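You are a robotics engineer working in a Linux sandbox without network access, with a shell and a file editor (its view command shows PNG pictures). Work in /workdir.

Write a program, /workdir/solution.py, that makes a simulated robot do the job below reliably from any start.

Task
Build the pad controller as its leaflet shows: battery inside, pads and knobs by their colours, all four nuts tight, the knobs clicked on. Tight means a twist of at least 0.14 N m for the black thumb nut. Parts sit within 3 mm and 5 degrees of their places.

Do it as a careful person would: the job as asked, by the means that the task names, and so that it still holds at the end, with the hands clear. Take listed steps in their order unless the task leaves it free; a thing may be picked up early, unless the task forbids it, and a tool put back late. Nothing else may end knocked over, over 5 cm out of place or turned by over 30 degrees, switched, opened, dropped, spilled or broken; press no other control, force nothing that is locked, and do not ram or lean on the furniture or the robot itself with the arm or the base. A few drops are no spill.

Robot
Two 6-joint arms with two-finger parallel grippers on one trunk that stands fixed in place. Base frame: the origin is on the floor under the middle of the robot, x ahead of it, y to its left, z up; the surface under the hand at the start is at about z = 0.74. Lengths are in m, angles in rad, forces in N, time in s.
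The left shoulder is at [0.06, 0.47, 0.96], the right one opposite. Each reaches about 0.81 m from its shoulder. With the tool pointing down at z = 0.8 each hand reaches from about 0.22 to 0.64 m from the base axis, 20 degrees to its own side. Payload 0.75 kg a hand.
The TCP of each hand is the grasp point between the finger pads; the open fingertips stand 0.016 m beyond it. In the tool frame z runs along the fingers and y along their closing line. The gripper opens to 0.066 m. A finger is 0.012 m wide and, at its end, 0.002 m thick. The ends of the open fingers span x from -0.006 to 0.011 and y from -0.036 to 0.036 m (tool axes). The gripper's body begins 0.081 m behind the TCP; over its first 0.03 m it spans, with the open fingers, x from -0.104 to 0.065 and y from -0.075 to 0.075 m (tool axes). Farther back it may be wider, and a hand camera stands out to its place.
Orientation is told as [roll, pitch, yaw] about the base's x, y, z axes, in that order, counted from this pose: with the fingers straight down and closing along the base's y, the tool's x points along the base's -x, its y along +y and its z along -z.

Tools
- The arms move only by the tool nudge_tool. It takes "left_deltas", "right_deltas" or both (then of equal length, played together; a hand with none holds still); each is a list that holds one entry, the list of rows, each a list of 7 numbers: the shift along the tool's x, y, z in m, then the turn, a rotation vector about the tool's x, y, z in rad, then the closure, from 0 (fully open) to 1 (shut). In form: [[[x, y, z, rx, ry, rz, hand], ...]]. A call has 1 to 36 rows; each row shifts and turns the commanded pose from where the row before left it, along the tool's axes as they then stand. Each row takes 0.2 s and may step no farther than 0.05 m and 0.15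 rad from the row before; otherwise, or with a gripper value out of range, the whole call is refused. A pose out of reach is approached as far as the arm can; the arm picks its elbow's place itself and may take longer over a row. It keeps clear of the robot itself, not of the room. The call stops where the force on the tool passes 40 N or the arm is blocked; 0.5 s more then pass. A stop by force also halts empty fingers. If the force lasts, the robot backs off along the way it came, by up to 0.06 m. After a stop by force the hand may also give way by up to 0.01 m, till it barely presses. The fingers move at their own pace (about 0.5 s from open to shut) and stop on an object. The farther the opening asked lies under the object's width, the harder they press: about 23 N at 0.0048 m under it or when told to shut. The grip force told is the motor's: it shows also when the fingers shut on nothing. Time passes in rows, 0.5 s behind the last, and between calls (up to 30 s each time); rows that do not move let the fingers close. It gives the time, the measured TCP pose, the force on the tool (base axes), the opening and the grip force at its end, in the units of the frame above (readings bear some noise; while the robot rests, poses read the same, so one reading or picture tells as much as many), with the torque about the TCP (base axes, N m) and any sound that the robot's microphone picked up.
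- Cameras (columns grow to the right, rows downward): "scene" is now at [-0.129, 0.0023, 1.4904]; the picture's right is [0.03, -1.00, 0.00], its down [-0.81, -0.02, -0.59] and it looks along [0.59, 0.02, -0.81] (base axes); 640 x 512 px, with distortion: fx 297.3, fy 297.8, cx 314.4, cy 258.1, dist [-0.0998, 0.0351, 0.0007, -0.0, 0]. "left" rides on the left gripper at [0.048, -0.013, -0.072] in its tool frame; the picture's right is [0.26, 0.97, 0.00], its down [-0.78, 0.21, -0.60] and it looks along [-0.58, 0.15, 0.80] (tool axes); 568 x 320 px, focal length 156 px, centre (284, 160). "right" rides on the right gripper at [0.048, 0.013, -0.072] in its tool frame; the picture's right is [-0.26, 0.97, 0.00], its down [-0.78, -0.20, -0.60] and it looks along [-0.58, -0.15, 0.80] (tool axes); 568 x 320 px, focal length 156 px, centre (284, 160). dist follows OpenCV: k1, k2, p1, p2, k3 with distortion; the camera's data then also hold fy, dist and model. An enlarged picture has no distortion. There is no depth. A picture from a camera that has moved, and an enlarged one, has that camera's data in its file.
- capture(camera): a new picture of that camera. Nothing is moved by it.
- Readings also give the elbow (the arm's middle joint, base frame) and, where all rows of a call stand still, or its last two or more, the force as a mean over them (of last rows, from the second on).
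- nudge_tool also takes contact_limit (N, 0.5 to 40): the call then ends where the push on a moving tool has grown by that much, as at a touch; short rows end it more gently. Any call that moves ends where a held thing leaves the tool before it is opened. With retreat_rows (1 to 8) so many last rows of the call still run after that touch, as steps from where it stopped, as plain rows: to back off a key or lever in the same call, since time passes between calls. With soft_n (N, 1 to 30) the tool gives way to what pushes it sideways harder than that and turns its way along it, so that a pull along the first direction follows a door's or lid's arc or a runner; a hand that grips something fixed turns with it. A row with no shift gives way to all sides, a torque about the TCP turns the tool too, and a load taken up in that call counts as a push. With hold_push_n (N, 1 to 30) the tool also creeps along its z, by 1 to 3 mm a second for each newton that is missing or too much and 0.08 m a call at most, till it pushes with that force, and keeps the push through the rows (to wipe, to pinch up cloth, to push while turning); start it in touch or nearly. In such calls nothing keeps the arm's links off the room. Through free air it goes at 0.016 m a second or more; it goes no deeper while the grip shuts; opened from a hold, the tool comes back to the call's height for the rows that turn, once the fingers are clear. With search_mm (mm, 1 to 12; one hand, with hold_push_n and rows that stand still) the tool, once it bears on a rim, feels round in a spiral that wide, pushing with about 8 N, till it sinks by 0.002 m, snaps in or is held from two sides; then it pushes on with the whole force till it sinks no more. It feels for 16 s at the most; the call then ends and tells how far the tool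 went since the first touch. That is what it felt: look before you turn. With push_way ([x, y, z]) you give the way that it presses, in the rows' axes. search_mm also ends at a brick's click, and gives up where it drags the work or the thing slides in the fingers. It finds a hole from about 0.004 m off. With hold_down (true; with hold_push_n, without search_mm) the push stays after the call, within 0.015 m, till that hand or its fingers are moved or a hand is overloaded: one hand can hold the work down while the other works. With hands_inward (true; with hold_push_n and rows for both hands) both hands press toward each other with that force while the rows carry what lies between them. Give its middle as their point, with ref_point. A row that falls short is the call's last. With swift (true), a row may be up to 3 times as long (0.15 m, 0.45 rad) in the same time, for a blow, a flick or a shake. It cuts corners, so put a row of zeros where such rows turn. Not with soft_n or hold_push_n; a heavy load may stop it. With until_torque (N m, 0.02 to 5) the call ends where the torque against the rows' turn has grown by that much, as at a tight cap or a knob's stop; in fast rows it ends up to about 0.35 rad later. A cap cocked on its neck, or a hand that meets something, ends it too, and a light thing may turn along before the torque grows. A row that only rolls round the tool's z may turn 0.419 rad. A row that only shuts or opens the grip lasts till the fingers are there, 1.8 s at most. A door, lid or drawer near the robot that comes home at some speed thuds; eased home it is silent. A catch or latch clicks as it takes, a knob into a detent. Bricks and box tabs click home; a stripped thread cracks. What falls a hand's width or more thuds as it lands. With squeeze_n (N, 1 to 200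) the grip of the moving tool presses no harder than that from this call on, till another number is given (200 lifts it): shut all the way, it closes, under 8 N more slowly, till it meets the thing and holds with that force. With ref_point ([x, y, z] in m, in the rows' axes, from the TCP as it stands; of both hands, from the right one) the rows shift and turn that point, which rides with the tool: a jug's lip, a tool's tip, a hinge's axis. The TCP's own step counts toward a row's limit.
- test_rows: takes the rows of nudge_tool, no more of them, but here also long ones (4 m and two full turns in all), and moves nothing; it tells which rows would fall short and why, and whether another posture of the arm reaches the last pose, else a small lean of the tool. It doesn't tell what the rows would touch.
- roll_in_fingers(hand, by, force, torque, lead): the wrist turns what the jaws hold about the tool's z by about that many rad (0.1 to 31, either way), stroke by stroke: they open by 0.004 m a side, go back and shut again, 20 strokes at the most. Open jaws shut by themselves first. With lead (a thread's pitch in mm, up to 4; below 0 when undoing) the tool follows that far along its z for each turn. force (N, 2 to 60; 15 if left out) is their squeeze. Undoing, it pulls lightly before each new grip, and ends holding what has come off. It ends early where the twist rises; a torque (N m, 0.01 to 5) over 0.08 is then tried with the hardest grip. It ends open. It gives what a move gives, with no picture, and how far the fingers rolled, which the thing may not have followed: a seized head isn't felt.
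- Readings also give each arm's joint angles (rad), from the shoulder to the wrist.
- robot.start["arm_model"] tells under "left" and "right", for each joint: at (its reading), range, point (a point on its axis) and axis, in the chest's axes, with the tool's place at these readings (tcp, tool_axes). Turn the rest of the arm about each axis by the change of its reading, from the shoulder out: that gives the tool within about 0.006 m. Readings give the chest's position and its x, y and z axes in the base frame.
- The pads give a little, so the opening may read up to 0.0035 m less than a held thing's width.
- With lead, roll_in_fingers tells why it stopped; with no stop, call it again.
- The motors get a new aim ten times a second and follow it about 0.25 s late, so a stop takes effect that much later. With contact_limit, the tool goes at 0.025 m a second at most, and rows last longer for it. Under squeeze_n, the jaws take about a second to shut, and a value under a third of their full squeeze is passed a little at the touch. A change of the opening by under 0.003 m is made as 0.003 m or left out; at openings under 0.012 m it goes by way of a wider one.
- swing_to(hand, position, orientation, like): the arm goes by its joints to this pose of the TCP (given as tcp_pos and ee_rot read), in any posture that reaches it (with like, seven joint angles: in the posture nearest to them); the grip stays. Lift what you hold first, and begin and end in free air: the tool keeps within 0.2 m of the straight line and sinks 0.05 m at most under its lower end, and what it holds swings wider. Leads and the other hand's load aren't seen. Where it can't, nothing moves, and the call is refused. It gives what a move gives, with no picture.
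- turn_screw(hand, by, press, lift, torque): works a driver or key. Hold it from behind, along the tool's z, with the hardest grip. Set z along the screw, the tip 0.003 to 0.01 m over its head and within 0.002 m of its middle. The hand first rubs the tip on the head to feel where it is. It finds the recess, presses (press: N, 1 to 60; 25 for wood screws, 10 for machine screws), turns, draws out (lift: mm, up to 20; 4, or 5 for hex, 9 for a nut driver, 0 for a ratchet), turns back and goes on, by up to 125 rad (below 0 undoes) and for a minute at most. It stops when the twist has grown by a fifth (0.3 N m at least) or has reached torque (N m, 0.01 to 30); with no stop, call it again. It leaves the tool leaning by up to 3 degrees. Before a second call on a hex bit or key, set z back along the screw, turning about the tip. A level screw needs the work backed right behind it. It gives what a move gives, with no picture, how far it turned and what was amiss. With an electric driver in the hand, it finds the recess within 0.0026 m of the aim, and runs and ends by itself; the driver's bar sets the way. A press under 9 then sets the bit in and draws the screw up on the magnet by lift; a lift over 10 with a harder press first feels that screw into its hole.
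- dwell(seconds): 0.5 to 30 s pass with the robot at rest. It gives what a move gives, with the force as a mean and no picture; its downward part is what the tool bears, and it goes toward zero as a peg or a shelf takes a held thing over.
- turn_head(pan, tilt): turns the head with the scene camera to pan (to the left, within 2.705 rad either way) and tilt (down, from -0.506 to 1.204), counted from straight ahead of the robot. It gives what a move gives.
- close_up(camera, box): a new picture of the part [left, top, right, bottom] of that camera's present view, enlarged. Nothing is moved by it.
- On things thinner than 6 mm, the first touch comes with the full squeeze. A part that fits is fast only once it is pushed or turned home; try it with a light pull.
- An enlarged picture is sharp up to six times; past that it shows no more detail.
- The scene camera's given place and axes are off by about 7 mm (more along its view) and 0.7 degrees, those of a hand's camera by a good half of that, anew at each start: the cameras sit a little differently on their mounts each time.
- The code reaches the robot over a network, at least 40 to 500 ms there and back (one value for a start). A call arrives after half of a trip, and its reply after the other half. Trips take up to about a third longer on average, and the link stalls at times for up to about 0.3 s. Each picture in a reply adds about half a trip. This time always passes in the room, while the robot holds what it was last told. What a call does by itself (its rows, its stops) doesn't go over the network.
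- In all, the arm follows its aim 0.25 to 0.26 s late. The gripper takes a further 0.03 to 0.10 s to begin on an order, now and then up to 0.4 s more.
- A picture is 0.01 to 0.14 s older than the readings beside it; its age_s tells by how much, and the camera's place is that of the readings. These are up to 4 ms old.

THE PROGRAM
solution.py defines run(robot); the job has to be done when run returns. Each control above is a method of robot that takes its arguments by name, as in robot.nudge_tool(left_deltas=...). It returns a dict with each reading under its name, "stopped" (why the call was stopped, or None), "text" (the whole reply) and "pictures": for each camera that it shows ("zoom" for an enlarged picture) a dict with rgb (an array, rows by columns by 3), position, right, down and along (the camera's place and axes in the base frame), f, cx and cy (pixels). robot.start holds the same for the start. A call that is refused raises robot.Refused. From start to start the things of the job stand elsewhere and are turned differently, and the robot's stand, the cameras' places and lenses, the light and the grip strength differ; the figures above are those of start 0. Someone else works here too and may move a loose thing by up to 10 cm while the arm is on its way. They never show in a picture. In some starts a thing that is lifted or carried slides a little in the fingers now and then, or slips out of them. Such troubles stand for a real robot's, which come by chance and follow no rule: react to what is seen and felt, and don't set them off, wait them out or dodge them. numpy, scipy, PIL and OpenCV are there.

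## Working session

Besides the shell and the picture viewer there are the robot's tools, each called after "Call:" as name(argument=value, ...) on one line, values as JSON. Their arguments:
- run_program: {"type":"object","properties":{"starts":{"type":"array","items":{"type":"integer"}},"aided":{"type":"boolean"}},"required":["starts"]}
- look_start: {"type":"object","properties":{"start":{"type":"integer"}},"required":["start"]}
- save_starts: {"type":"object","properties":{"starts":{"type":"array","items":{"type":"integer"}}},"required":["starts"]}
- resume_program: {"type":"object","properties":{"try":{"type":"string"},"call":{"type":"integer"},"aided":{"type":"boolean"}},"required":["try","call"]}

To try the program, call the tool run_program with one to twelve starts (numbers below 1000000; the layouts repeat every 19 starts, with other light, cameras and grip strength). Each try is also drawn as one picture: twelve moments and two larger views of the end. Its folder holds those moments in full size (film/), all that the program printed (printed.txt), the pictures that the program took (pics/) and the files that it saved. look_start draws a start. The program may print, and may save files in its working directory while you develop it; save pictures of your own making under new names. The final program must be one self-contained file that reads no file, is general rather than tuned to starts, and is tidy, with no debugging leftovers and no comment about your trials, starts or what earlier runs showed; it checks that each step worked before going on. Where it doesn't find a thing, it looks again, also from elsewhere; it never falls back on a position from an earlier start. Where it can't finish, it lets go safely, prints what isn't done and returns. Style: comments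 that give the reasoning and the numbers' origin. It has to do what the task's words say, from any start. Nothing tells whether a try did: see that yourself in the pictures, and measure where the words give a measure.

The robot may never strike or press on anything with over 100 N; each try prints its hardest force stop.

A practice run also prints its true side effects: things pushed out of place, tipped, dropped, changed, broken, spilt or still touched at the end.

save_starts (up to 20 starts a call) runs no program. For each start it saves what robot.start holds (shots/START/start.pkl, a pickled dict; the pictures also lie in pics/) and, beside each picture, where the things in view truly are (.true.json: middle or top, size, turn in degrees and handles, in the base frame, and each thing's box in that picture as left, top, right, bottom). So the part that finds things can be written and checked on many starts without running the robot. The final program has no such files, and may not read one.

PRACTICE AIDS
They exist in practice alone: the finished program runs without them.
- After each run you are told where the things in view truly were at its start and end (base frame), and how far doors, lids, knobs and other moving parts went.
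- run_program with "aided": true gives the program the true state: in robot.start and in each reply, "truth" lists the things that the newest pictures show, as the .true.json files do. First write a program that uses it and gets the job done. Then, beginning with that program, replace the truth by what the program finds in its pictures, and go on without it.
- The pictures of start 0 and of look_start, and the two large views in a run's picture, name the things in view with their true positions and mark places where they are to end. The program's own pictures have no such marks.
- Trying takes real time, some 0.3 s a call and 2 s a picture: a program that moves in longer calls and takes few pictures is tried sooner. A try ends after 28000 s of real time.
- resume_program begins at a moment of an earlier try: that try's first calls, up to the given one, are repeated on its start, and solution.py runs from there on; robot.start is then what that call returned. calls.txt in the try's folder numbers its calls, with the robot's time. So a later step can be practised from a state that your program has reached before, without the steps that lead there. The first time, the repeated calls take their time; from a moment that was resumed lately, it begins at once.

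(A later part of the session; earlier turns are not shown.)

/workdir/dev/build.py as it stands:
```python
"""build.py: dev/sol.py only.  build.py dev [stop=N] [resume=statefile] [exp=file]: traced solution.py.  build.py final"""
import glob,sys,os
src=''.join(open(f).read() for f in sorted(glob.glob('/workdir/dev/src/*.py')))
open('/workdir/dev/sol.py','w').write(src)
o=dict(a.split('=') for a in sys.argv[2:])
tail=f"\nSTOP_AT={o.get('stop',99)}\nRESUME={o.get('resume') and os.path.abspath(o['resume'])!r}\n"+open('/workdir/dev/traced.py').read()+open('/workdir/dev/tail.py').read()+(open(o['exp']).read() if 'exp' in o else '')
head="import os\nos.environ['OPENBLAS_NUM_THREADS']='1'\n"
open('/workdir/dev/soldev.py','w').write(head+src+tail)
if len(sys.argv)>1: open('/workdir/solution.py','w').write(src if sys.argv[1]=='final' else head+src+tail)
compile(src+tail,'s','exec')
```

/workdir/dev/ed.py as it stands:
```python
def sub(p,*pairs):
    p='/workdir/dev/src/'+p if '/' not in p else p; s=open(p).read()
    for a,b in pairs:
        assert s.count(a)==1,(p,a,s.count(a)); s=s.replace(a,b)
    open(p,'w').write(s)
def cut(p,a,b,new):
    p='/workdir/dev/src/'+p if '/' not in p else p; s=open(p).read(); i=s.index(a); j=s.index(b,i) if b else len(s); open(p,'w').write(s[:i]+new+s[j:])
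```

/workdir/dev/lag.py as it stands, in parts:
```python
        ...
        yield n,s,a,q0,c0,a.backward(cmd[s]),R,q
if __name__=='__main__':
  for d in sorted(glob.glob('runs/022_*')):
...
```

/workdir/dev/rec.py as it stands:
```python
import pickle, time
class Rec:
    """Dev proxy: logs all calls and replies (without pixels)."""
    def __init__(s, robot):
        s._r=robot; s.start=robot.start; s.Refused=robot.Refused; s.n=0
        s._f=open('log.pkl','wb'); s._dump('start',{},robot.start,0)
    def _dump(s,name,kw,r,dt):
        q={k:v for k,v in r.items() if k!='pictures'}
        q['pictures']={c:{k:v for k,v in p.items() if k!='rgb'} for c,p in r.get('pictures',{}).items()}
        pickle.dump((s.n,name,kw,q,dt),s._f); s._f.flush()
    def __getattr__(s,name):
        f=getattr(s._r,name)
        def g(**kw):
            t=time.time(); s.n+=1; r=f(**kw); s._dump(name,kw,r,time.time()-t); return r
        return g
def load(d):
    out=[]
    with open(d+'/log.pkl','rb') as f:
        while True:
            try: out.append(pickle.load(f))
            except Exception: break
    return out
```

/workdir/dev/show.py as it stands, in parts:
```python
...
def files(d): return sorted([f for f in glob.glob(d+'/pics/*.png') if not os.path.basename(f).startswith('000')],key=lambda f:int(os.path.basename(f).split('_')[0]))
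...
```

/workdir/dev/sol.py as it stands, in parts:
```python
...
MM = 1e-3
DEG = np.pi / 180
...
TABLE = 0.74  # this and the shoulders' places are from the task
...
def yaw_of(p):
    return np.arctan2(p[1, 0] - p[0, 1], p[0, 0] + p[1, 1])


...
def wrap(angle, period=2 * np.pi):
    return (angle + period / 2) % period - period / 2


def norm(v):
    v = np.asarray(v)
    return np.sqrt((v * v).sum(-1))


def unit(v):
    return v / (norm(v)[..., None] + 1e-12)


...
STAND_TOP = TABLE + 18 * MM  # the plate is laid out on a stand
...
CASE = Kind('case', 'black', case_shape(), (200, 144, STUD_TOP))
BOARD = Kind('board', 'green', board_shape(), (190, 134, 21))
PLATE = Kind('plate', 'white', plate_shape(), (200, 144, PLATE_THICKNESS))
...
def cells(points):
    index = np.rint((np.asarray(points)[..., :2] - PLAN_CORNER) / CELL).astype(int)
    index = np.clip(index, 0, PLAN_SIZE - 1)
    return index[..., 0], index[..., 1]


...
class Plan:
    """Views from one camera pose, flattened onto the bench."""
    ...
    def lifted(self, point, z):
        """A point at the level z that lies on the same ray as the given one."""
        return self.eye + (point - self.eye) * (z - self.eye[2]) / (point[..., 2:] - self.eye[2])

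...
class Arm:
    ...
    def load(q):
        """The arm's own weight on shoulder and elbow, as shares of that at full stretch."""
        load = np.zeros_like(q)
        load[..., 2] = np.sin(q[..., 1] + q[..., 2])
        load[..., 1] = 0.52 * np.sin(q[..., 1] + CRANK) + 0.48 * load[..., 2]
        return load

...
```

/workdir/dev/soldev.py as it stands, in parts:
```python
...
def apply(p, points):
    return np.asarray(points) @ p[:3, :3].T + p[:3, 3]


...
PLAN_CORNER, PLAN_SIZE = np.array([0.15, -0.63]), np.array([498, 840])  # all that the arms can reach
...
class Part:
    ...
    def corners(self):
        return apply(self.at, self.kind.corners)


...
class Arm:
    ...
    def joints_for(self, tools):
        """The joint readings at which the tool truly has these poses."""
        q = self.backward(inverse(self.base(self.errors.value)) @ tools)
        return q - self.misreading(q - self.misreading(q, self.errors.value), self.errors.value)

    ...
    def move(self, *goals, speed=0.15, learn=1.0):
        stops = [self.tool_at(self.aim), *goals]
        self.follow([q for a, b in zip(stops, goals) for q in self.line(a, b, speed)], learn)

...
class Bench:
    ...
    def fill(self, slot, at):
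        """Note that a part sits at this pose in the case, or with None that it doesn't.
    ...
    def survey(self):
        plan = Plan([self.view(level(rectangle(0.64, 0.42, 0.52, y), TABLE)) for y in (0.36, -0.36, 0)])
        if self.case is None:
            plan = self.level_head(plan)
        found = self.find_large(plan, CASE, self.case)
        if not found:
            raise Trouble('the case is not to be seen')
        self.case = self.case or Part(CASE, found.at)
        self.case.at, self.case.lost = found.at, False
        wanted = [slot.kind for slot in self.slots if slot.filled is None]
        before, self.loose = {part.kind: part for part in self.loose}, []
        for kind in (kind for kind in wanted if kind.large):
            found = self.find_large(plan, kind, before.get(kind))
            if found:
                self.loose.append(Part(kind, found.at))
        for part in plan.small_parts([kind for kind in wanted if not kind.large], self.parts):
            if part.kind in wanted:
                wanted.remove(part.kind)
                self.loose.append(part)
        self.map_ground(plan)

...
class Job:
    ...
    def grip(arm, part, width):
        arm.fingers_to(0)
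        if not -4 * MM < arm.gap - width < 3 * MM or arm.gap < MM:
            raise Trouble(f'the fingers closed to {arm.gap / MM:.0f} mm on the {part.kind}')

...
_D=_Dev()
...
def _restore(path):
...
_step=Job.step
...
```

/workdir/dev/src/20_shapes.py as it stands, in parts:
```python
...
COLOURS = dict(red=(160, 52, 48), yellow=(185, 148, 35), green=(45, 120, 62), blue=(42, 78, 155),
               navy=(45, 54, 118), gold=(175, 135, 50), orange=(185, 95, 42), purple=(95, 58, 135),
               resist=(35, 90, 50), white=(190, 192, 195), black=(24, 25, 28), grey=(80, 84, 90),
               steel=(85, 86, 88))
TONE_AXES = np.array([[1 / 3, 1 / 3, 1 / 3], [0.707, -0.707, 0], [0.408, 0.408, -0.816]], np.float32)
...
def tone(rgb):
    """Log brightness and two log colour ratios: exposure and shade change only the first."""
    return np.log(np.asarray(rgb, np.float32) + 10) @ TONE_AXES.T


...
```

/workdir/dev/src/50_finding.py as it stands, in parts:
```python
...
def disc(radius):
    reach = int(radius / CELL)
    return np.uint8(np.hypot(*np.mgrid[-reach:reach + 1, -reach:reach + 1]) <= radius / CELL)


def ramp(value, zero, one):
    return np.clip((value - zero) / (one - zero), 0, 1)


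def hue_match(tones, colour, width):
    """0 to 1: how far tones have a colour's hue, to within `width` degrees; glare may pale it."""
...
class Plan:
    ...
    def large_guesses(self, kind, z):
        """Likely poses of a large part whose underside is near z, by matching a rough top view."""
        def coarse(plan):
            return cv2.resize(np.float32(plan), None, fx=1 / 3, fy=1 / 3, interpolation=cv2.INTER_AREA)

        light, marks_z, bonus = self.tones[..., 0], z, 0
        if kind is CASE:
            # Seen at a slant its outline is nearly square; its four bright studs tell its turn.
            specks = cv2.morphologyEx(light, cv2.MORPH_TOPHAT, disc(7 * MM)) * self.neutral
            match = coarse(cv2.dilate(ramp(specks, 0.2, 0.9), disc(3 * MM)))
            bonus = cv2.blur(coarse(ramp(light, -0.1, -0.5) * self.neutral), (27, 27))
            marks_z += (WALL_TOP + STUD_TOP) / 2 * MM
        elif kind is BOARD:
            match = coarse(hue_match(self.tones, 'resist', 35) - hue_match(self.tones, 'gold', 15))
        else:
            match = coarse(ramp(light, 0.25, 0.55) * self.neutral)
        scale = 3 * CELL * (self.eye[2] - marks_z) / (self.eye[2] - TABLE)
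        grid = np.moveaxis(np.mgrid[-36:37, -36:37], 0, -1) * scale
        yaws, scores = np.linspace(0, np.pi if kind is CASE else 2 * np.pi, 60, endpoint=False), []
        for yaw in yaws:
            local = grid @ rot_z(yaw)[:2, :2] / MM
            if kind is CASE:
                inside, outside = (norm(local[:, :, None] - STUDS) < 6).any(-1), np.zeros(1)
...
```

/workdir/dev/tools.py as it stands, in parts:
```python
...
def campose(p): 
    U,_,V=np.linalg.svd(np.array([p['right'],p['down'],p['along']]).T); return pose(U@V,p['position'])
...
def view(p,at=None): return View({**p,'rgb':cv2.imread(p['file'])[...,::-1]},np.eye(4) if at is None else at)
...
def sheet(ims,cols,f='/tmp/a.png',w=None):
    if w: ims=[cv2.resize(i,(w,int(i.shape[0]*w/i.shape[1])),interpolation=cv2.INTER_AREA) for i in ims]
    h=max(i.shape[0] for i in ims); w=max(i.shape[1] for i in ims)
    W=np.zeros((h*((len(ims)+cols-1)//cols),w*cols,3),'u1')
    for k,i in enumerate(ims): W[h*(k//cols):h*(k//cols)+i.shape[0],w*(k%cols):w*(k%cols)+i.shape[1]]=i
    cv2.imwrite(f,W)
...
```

```bash
cd /workdir && cat > dev/surveys.py <<'E'
import sys; sys.path.insert(0,'/workdir/dev')
from tools import *
from show import files
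def surveys(d):
    """yields (call no, [3 tile views at the told camera pose], truth)"""
    L=[x for x in load(d) if x[3]['pictures'] and x[1]!='start']; fs=files(d); fs=fs[len(fs)-len(L):]
    def pic(k): return {**list(L[k][3]['pictures'].values())[0],'file':fs[k]}
    def tile(k): return k<len(L) and L[k][2].get('camera')=='scene' and 'box' in L[k][2] and L[k][2]['box'][2]-L[k][2]['box'][0]>170
    k=0
    while k<len(L):
        if tile(k) and tile(k+1) and tile(k+2):
            C=campose(pic(k)); T={(t['name'],tuple(t['centre'])):t for j in range(3) for t in L[k+j][3].get('truth') or []}
            yield L[k][0],[view(pic(k+j),C) for j in range(3)],list(T.values()); k+=3
        else: k+=1
def plan_image(plan): return np.uint8(np.clip(np.exp((plan.tones+[4.5,0,0])@np.linalg.inv(TONE_AXES).T)-10,0,255))[...,::-1].copy()
E
grep -n "TONE_AXES\|COLOURS" -A3 dev/src/20_shapes.py | head -24; python - <<'E'
import sys; sys.path.insert(0,'dev')
from surveys import *
ims=[]
for d in ['runs/022_start5','runs/022_start2','runs/022_start7']:
    n,V,T=next(surveys(d)); plan=Plan(V); t=[x for x in T if 'board' in x['name']][0]
    i,j=cells(plan.lifted(np.array(t['centre']),TABLE)); w=np.s_[i-100:i+100,j-100:j+100]
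    ims.append(plan_image(plan)[w])
    g=unit(tone(COLOURS['resist'])[1:]); y=unit(tone(COLOURS['gold'])[1:])
    for c in (plan.tones[...,0]*.5,plan.tones[...,1],plan.tones[...,2]): ims.append(np.uint8(np.clip(128+200*c[w],0,255))[...,None].repeat(3,2))
print(tone(COLOURS['resist']),tone(COLOURS['gold']))
sheet(ims,4,w=300)
E
```

```text
8:COLOURS = dict(red=(160, 52, 48), yellow=(185, 148, 35), green=(45, 120, 62), blue=(42, 78, 155),
9-               navy=(45, 54, 118), gold=(175, 135, 50), orange=(185, 95, 42), purple=(95, 58, 135),
10-               resist=(35, 90, 50), white=(190, 192, 195), black=(24, 25, 28), grey=(80, 84, 90),
11-               steel=(85, 86, 88))
12:TONE_AXES = np.array([[1 / 3, 1 / 3, 1 / 3], [0.707, -0.707, 0], [0.408, 0.408, -0.816]], np.float32)
13-SHARP, SMOOTH, PRINTED = 0, 1, 2  # a smooth edge (a cylinder's side) shows only as a silhouette
14-
15-
--
18:    return np.log(np.asarray(rgb, np.float32) + 10) @ TONE_AXES.T
19-
20-
21-def rectangle(width, depth, x=0.0, y=0.0):
--
52:        rest = np.concatenate([unit(b - a), face, other_face, tone(COLOURS[colour]),
53:                               tone(COLOURS[beyond]), [kind, rounding * MM, crease]])
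54-        self.edges = np.vstack([self.edges, np.hstack([points * MM, np.tile(rest, (count, 1))])])
55-
56-    def prism(self, outline, z0, z1, colour=None, top=None, rounding=0.0, show='top side foot',
[ 4.17 -0.56  0.09] [4.76 0.17 0.82]
```

View /tmp/a.png

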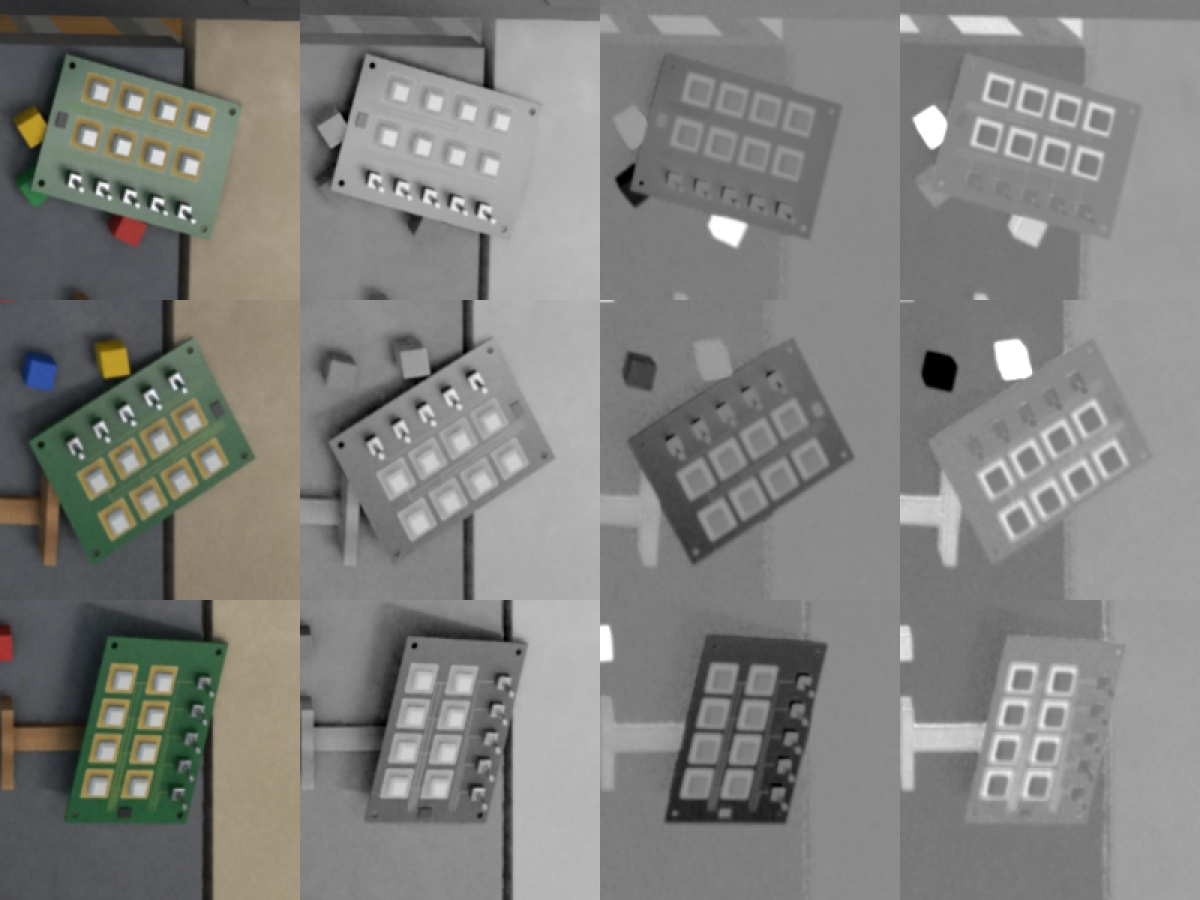

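```bash
cd /workdir && python - <<'E'
import sys; sys.path.insert(0,'dev')
from ed import *
sub('50_finding.py',("""            match = coarse(hue_match(self.tones, 'resist', 35) - hue_match(self.tones, 'gold', 15))
""","""            # Glare can leave only a hint of its green, but the gold frames of its switches still show.
            frames = ramp(cv2.morphologyEx(self.tones[..., 2], cv2.MORPH_TOPHAT, disc(6 * MM)), 0.1, 0.25)
            match = coarse(ramp(self.tones[..., 1], -0.05, -0.13) - cv2.dilate(frames, disc(1.5 * MM)))
"""))
E
python dev/build.py; cat > dev/t_large.py <<'E'
import sys; sys.path.insert(0,'dev')
from surveys import *
for d in sum((sorted(glob.glob(f'runs/{a}_*')) for a in sys.argv[1:]),[]):
    for n,V,T in itertools.islice(surveys(d),1):
        plan=Plan(V); o=''
        for kind,z in ((CASE,TABLE),(BOARD,STAND_TOP),(PLATE,STAND_TOP)):
            t=[x for x in T if x['name'].endswith(kind.name)][0]
            G=[(norm((g[:3,3]-t['centre'])[:2])*1e3,wrap(yaw_of(g)-t['yaw']*DEG,np.pi if kind is CASE else 2*np.pi)/DEG) for g in plan.large_guesses(kind,z)]
            k=next((k for k,g in enumerate(G) if g[0]<35 and abs(g[1])<12),None)
            o+=f' | {kind} '+(f'#{k} {G[k][0]:.0f}mm {G[k][1]:.0f}deg' if k is not None else 'MISS')
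        print(d[5:],o)
E
python dev/t_large.py 006 022
```

```text
022_start1  | case #0 4mm -1deg | board #0 4mm -1deg | plate #0 12mm -2deg
022_start2  | case #0 11mm 2deg | board #0 8mm 3deg | plate #0 20mm 2deg
022_start3  | case #0 8mm 0deg | board #0 11mm 2deg | plate #0 9mm -1deg
022_start4  | case #0 15mm 0deg | board #0 13mm -2deg | plate #0 12mm 0deg
022_start5  | case #0 13mm -1deg | board #0 14mm -2deg | plate #0 11mm 1deg
022_start7  | case #0 13mm 0deg | board #0 11mm 1deg | plate #0 8mm 2deg
022_start8  | case #0 13mm 0deg | board #0 5mm 4deg | plate #0 16mm 1deg
022_start9  | case #0 19mm 1deg | board #0 18mm 0deg | plate #0 28mm 0deg
```

```bash
cd /workdir && python - <<'E'
import sys; sys.path.insert(0,'dev')
from surveys import *
for d in ('runs/022_start6','runs/006_start19'):
    L=load(d); print(len(L),len(files(d)),[ (x[1],x[2].get('box')) for x in L if x[3]['pictures']][:5])
E
ls -la runs/022_start6 runs/006_start19 | grep -v state_
```

```text
1349 279 [('capture', None), ('close_up', [124.03, 200.86, 290.58, 334.1]), ('close_up', [337.55, 200.79, 504.01, 333.96]), ('close_up', [231.01, 200.86, 397.3, 333.89]), ('close_up', [254.08, 200.7, 360.75, 286.03])]
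83 41 [('start', None), ('capture', None), ('close_up', [95, 182, 255, 310]), ('close_up', [235, 182, 395, 310]), ('close_up', [375, 182, 535, 310])]
runs/006_start19:
total 1444
drwxr-xr-x  4 agent agent    4096 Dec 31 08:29 .
drwxr-xr-x 44 agent agent    4096 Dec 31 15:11 ..
-rw-r--r--  1 agent agent    1549 Jan  1  1970 calls.txt
drwxr-xr-x  2 agent agent    4096 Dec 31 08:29 film
-rw-r--r--  1 agent agent 1153748 Jan  1  1970 film.png
-rw-r--r--  1 agent agent  294370 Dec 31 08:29 log.pkl
drwxr-xr-x  2 agent agent    4096 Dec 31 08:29 pics
-rw-r--r--  1 agent agent       8 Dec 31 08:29 printed.txt
-rw-r--r--  1 agent agent    2386 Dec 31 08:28 solution.py

runs/022_start6:
total 26148
drwxr-xr-x  4 agent agent    4096 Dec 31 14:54 .
drwxr-xr-x 44 agent agent    4096 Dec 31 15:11 ..
-rw-r--r--  1 agent agent   31112 Jan  1  1970 calls.txt
drwxr-xr-x  2 agent agent    4096 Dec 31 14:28 film
-rw-r--r--  1 agent agent 1117096 Jan  1  1970 film.png
-rw-r--r--  1 agent agent 1058693 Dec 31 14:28 fits.pkl
-rw-r--r--  1 agent agent 5366735 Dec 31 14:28 log.pkl
drwxr-xr-x  2 agent agent   20480 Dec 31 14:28 pics
-rw-r--r--  1 agent agent     196 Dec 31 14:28 printed.txt
-rw-r--r--  1 agent agent  101935 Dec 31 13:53 solution.py
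-rw-r--r--  1 agent agent  121364 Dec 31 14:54 trace.txt
```

```bash
cd /workdir && sed -i 's/>170/>150/' dev/surveys.py && python dev/t_large.py 006 | cut -c1-100; cat > dev/dry.py <<'E'
"""dry.py [-v] [-p] rundir...: play the planner from the first saved state without a robot"""
import sys,glob,io,time; sys.path.insert(0,'/workdir/dev')
import soldev as S
from soldev import *
S._D.txt=io.StringIO(); S._D.robot=None
from tools import sheet
def picture(job,extra=()):
    b=job.bench; im=np.zeros((*PLAN_SIZE,3),'u1'); im[b.ground]=(90,90,90); im[b.clutter]=(0,60,120)
    for p in b.parts: cv2.fillConvexPoly(im,cv2.convexHull(np.array(cells(p.corners))[::-1].T.astype('i4').copy()),tuple(map(int,COLOURS[p.kind.colour][::-1])))
    for k,at in extra: cv2.polylines(im,[np.array(cells(apply(at,k.corners[:4])))[::-1].T.astype('i4').copy()],True,(255,255,0) if k is CASE else (255,0,255))
    return im[::-1,::-1][20:460,60:780].copy()
def dry(d,verbose=False,state=0):
    job=S._restore(sorted(glob.glob(d+'/state_*.pkl'))[state]); b=job.bench; log=[]; puts=[]; im0=S._restore(sorted(glob.glob(d+'/state_*.pkl'))[state])
    def pick(part,move):
        part.at=move.start; job.load=part; q=move.arm.joints_for(part.at@move.grip.tool)
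        log.append(f"{part.kind.name[:4]}:{move.arm.side[0]}{move.cost:.1f}/{move.grip.lean/DEG:.0f}"+(f'/L{move.arm.load(q)[1]:.2f}' if part.kind.large else ''))
    def set_down(arm,at,*a): job.load.at=at; puts.append((job.load.kind,at)); log[-1]+='>'+(f'({at[0,3]*1e3:.0f},{at[1,3]*1e3:.0f},{yaw_of(at)/DEG:.0f})' if job.load.kind.large else ''); job.load=None
    def mount(arm,slot,at): b.loose.remove(job.load); b.fill(slot,at); job.load=None
    job.pick,job.set_down,job.mount=pick,set_down,mount
    for n in 'approach sight look_round tighten click hunt inspect'.split(): setattr(job,n,lambda *a:None)
    t=time.process_time()
    for slot in b.slots:
        try: S._step(job,slot)
        except Trouble as e:
            log.append(f'[{e}]')
            if 'to be seen' not in str(e): break
            b.fill(slot,slot.at); slot.done=True
    n=sum(x[0]!='[' for x in log)
    print(d.split('start')[1],f'{n} moves {time.process_time()-t:.0f}s:',' '.join(x for x in log if verbose or '/L' in x or x[0]=='[' or float(x.split(':')[1][1:].split('/')[0])>3.5))
    im=picture(im0,puts); cv2.putText(im,d.split('start')[1],(5,25),0,.8,(0,255,255),2); return im
if __name__=='__main__':
    ims=[dry(d,'-v' in sys.argv) for d in sys.argv[1:] if d[0]!='-']
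    sheet(ims,min(3,len(ims)),w=520 if len(ims)>2 else 660)
E
python dev/dry.py runs/022_start*
```

```text
006_start19  | case #0 11mm 0deg | board #0 8mm -1deg | plate #0 11mm 1deg
006_start20  | case #0 19mm -1deg | board #0 16mm -1deg | plate #0 21mm -2deg
006_start21  | case #0 15mm -1deg | board #0 11mm 3deg | plate #0 21mm 2deg
006_start22  | case #0 22mm 0deg | board #0 16mm 2deg | plate #0 16mm -1deg
006_start23  | case #0 1mm 0deg | board #0 5mm 4deg | plate #0 6mm 0deg
006_start24  | case #0 8mm -1deg | board #0 5mm 4deg | plate #0 11mm 1deg
006_start26  | case #0 7mm 0deg | board #0 2mm 1deg | plate #0 8mm 2deg
006_start30  | case #0 4mm 1deg | board #0 1mm -1deg | plate #0 7mm -3deg
006_start32  | case #0 18mm 0deg | board #0 18mm -2deg | plate #0 8mm -1deg
006_start34  | case #0 13mm 1deg | board #0 24mm 2deg | plate #0 13mm -1deg
1 26 moves 4s: case:r2.0/28/L0.86>(330,-30,-90) boar:l0.9/10/L0.79 [no yellow pad is to be seen] plat:r0.6/-10/L0.86
2 28 moves 4s: case:l1.7/28/L0.87>(360,-30,90) boar:l0.6/0/L0.64 plat:r1.5/-20/L0.93
3 14 moves 3s: case:l1.7/-20/L0.87>(450,195,-150) boar:l0.5/0/L0.88 [no yellow pad is to be seen] [no hand can get the plate to its place]
4 4 moves 1s: [there is no room to put the battery aside]
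5 25 moves 3s: case:l0.8/-20/L0.84>(340,-30,90) [no board is to be seen] [no red pad is to be seen] [no green pad is to be seen] plat:r0.9/-10/L0.93
6 25 moves 4s: case:l1.7/28/L0.86>(340,-15,90) boar:l0.6/0/L0.78 [no yellow pad is to be seen] plat:r0.7/0/L0.90
7 28 moves 4s: case:r0.9/10/L0.86>(340,0,90) boar:l1.0/10/L0.91 [no yellow pad is to be seen] plat:r0.7/0/L0.91
8 28 moves 8s: case:r12.9/28/L0.89>(380,0,-90) case:r9.4/0/L0.97>(380,0,90) boar:l0.6/0/L0.84 [no yellow pad is to be seen] plat:r1.3/-10/L0.93
9 26 moves 4s: case:l2.1/28/L0.87>(380,-60,90) boar:l0.8/-10/L0.67 [no yellow pad is to be seen] plat:r1.2/-20/L0.91
```

View /tmp/a.png

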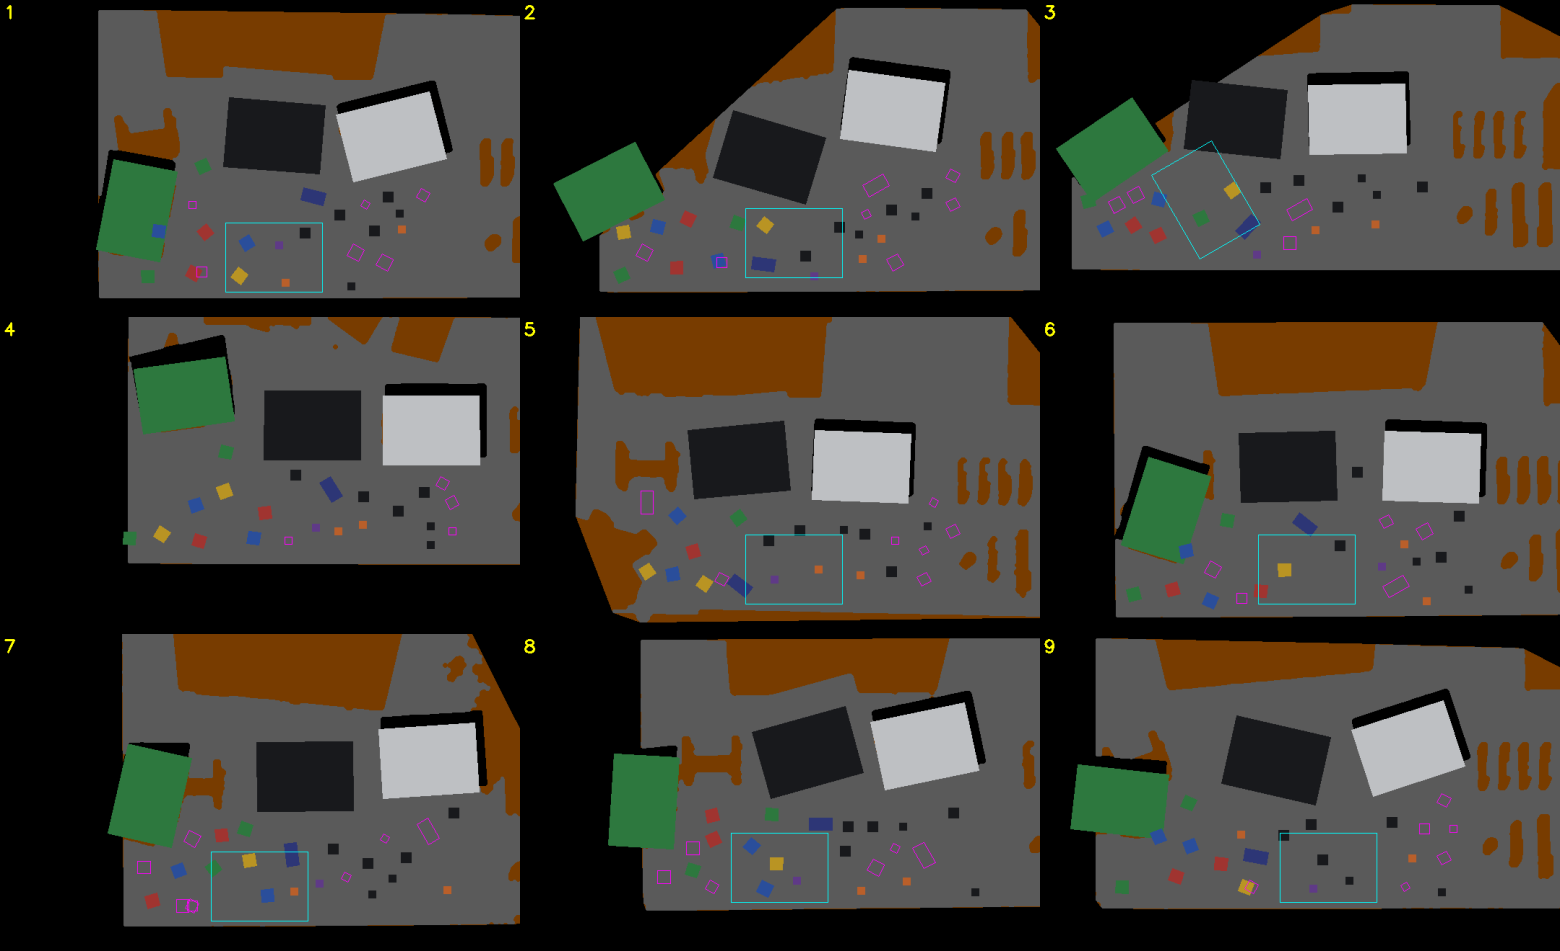

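```bash
cd /workdir; wc -l dev/src/*
```

```text
  125 dev/src/10_geometry.py
  133 dev/src/20_shapes.py
  126 dev/src/30_parts.py
  257 dev/src/40_fit.py
  196 dev/src/50_finding.py
  265 dev/src/60_arm.py
  144 dev/src/70_bench.py
  220 dev/src/75_planning.py
  481 dev/src/80_job.py
 1947 total
```

```bash
cd /workdir; cat dev/src/10_geometry.py dev/src/30_parts.py
```

```text
import contextlib
import itertools

import cv2
import numpy as np

MM = 1e-3
DEG = np.pi / 180
UP = np.array([0.0, 0.0, 1.0])
TABLE = 0.74  # this and the shoulders' places are from the task
SHOULDERS = dict(left=np.array([0.06, 0.47, 0.96]), right=np.array([0.06, -0.47, 0.96]))


# ---------------------------------------------------------------------------------------------
# Poses. A pose is a 4 x 4 matrix; a twist is (shift, rotation vector) in the pose's own axes.
# ---------------------------------------------------------------------------------------------

def pose(rotation=None, at=(0, 0, 0)):
    result = np.eye(4)
    if rotation is not None:
        result[:3, :3] = rotation
    result[:3, 3] = at
    return result


def rot(vector):
    return cv2.Rodrigues(np.array(vector, float))[0]


def rot_x(a):
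    c, s = np.cos(a), np.sin(a)
    return np.array([[1, 0, 0], [0, c, -s], [0, s, c]])


def rot_y(a):
    c, s = np.cos(a), np.sin(a)
    return np.array([[c, 0, s], [0, 1, 0], [-s, 0, c]])


def rot_z(a):
    c, s = np.cos(a), np.sin(a)
    return np.array([[c, -s, 0], [s, c, 0], [0, 0, 1]])


def rotvec(r):
    axis = np.array([r[2, 1] - r[1, 2], r[0, 2] - r[2, 0], r[1, 0] - r[0, 1]]) / 2
    sine, cosine = norm(axis), (np.trace(r) - 1) / 2
    if sine < 1e-6:
        return axis if cosine > 0 else cv2.Rodrigues(np.array(r))[0].ravel()
    return axis * np.arctan2(sine, cosine) / sine


def inverse(p):
    return pose(p[:3, :3].T, -p[:3, :3].T @ p[:3, 3])


def moved(p, twist):
    return p @ pose(rot(twist[3:6]), twist[:3])


def twist_between(a, b):
    step = inverse(a) @ b
    return np.concatenate([step[:3, 3], rotvec(step[:3, :3])])


def adjoint(p):
    """Carries a twist from the axes of p to the axes that p is given in."""
    result = np.zeros((6, 6))
    result[:3, :3] = result[3:, 3:] = p[:3, :3]
    result[:3, 3:] = cross(p[:3, 3], p[:3, :3].T).T
    return result


def apply(p, points):
    return np.asarray(points) @ p[:3, :3].T + p[:3, 3]


def raised(p, height):
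    return pose(at=(0, 0, height)) @ p


def upright(x, y, z, yaw=0.0):
    return pose(rot_z(yaw), (x, y, z))


def yaw_of(p):
    return np.arctan2(p[1, 0] - p[0, 1], p[0, 0] + p[1, 1])


def tilt_of(p):
    return np.arccos(np.clip(p[2, 2], -1, 1))


def wrap(angle, period=2 * np.pi):
    return (angle + period / 2) % period - period / 2


def norm(v):
    v = np.asarray(v)
    return np.sqrt((v * v).sum(-1))


def unit(v):
    return v / (norm(v)[..., None] + 1e-12)


def dot(a, b):
    return np.einsum('...i,...i->...', a, b)


def cross(a, b):
    i, j = [1, 2, 0], [2, 0, 1]
    return a[..., i] * b[..., j] - a[..., j] * b[..., i]


def spread(shift, turn):
    """Covariance of a twist from its standard deviations in mm and degrees."""
    return np.diag(np.concatenate([np.broadcast_to(shift, 3) * MM,
                                   np.broadcast_to(turn, 3) * DEG]) ** 2)


def level_spread(p, shift, turn):
    """The same for the pose p, with the deviations given along the axes that p is given in."""
    to_own = adjoint(pose(p[:3, :3].T))
    return to_own @ spread(shift, turn) @ to_own.T


# ---------------------------------------------------------------------------------------------
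# The kit. Sizes (mm) were measured on enlarged pictures. Each part's origin is the middle of its
# underside; seen from the case's orange stripe, x runs to the right and y to the back.
# ---------------------------------------------------------------------------------------------

STUDS = [(-86, -58), (86, 58), (86, -58), (-86, 58)]  # crosswise, the order to tighten them in
SWITCHES = [(x, y) for y in (2, -42) for x in (-54, -18, 18, 54)]
SHAFTS = [(x, 45) for x in (-58, -29, 0, 29, 58)]
# The leaflet's view from above, in the order of the two lists before.
PAD_COLOURS = ['red', 'yellow', 'green', 'blue', 'blue', 'red', 'yellow', 'green']
KNOB_COLOURS = ['orange', 'black', 'purple', 'black', 'orange']
FEET, FLOOR_TOP, BAY_TOP, POST_TOP, WALL_TOP, STUD_TOP = 3.4, 7.1, 16.1, 28.0, 36.9, 51.2
BOARD_THICKNESS, PLATE_THICKNESS = 1.6, 2.0
BOARD_TOP, PLATE_TOP = POST_TOP + BOARD_THICKNESS, WALL_TOP + PLATE_THICKNESS
PAD_TOP, SHAFT_TOP = BOARD_TOP + 15, BOARD_TOP + 19.6
STAND_TOP = TABLE + 18 * MM  # the plate is laid out on a stand


def pin_shape(length, colour, spacing):
    """A stud or a pot's shaft, with the origin at its bevelled top."""
    shape = Shape(spacing).prism(circle(5.6), -length, -1.5, colour, show='side top', crease=0)
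    return shape.prism(circle(5.6), -1.5, 0, colour, circle(3.6), show='top', crease=0)


def case_shape():
    shape = Shape(2.5)
    shape.prism(rectangle(200, 144), FEET, WALL_TOP, 'black', rounding=0.5, crease=0.8, solid=False)
    shape.brink(rectangle(194.4, 138.4), WALL_TOP, UP, 'black', hole=True, beyond='black', crease=1)
    for side in (-1, 1):
        shape.prism(rectangle(200, 2.8, 0, side * 70.6), FEET, WALL_TOP)
        shape.prism(rectangle(2.8, 144, side * 98.6, 0), FEET, WALL_TOP)
    shape.prism(rectangle(196, 140), FEET, FLOOR_TOP)
    stripe = rectangle(120, 5.9, 0, 19.85)
    shape.printed(np.insert(stripe, 1, -72.1, 1), np.array([0, -1.0, 0]), 'orange', 'black')
    shape.spacing = 1.2
    shape.printed(level(rectangle(11.8, 24.2, -17.1), FLOOR_TOP), UP, 'gold', 'black')
    for side in (-1, 1):
        for outline in (rectangle(3, 34.4, side * 26.75), rectangle(13.25, 3, side * 18.6, 15.7),
                        rectangle(13.25, 3, side * 18.6, -15.7)):
            shape.prism(outline, FLOOR_TOP, BAY_TOP, 'grey', show='top', beyond='black', crease=1)
    for x, y in STUDS:
        shape.prism(circle(13.8, x, y), FEET, POST_TOP, 'black', show='top', beyond='black')
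        shape.add(pin_shape(STUD_TOP - WALL_TOP, 'white', 1.2), pose(at=np.array([x, y, STUD_TOP]) * MM))
    return shape


def board_shape():
    top = BOARD_THICKNESS
    shape = Shape(2.5).prism(rectangle(190, 134), 0, top, 'resist', crease=0.2)
    for x, y in STUDS:
        shape.hole(circle(7, x, y), 0, top, 'resist')
    for x, y in SWITCHES:
        body = rectangle(17.4, 17.4, x, y)
        shape.printed(level(rectangle(29.8, 29.8, x, y), top), UP, 'white', 'resist')
        shape.prism(body, top, top + 2.5, 'white', beyond='gold', crease=0)
        shape.prism(body, top + 2.5, top + 5.8, 'white', rectangle(13.2, 13.2, x, y), show='top',
                    beyond='gold', crease=0.3)
    for x, y in SHAFTS:
        shape.prism(rectangle(12.3, 12.3, x, y), top, top + 6, 'steel', show='top', beyond='resist')
        shape.add(pin_shape(13.6, 'steel', 2.5), pose(at=np.array([x, y, SHAFT_TOP - POST_TOP]) * MM))
    return shape


def plate_shape():
    top = PLATE_THICKNESS
    shape = Shape(2.5).prism(rectangle(200, 144), 0, top, 'white', solid=False)
    for outline in ([circle(7.1, *at) for at in STUDS] + [circle(8.05, *at) for at in SHAFTS]
                    + [rectangle(29, 29, *at) for at in SWITCHES]):
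        shape.hole(outline, 0, top, 'white')
    for depth, y in ((55.5, 44.25), (15, -20), (15.5, -64.25)):
        shape.prism(rectangle(200, depth, 0, y), 0, top)
    for width, x in ((31.5, -84.25), (7, -36), (7, 0), (7, 36), (31.5, 84.25)):
        shape.prism(rectangle(width, 73, x, -20), 0, top)
    return shape


def battery_shape():
    shape = Shape(1.2).prism(rectangle(44.7, 26.1, 1.65), 0, 17, 'navy', rounding=1.5, crease=0.1)
    shape.edges[shape.edges[:, 0] < -12 * MM, 12:15] = tone(COLOURS['gold'])
    shape.edge(np.array([-12, -11.5, 16]), np.array([-12, 11.5, 16]), UP, np.array([1, 0, 0]), 'gold', PRINTED, 'navy')
    return shape


def pad_shape(colour):
    return Shape(1).prism(rectangle(25.8, 25.8), 0, 15, colour, rounding=1.5, crease=0.2)


def nut_shape():
    shape = Shape(1).prism(circle(20.7), 4, 15, 'black', rounding=0.5, crease=0.8)
    shape.prism(circle(12.6), 0, 4, 'black', show='side foot')
    for z, face, turn in ((15, UP, 1), (0, -UP, -1)):
        shape.printed(level(circle(6.6)[::turn], z), face, 'black', 'grey')
    return shape


def knob_shape(colour):
    crease = 0.8 if colour == 'black' else 0.2
    shape = Shape(1).prism(circle(15), 0, 9.5, colour, rounding=0.6, crease=0.1)
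    return shape.prism(circle(14.7), 8.5, 17, colour, rounding=1, show='top side', crease=crease)


class Kind:
    """`turns` is how many turns about its own z leave a part as it was (12 stands for round)."""

    def __init__(self, name, colour, shape, size, turns=1):
        self.name, self.colour, self.shape, self.turns = name, colour, shape, turns
        self.size = np.array(size) * MM
        self.middle = self.size * UP / 2
        self.corners = np.vstack([level(rectangle(*self.size[:2]), z) for z in (0, self.size[2])])
        self.variants = np.array([upright(0, 0, 0, 2 * np.pi * k / turns) for k in range(turns)])
        self.large = size[0] > 100
        self.round = turns == 12

    def __str__(self):
        return f'{self.colour} {self.name}' if self.name in ('pad', 'knob') else self.name


CASE = Kind('case', 'black', case_shape(), (200, 144, STUD_TOP))
BOARD = Kind('board', 'green', board_shape(), (190, 134, 21))
PLATE = Kind('plate', 'white', plate_shape(), (200, 144, PLATE_THICKNESS))
BATTERY = Kind('battery', 'navy', battery_shape(), (48, 26, 17))
NUT = Kind('nut', 'black', nut_shape(), (21, 21, 15), 12)
PADS = {colour: Kind('pad', colour, pad_shape(colour), (26, 26, 15), 4) for colour in set(PAD_COLOURS)}
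KNOBS = {colour: Kind('knob', colour, knob_shape(colour), (15, 15, 17), 12) for colour in set(KNOB_COLOURS)}
```

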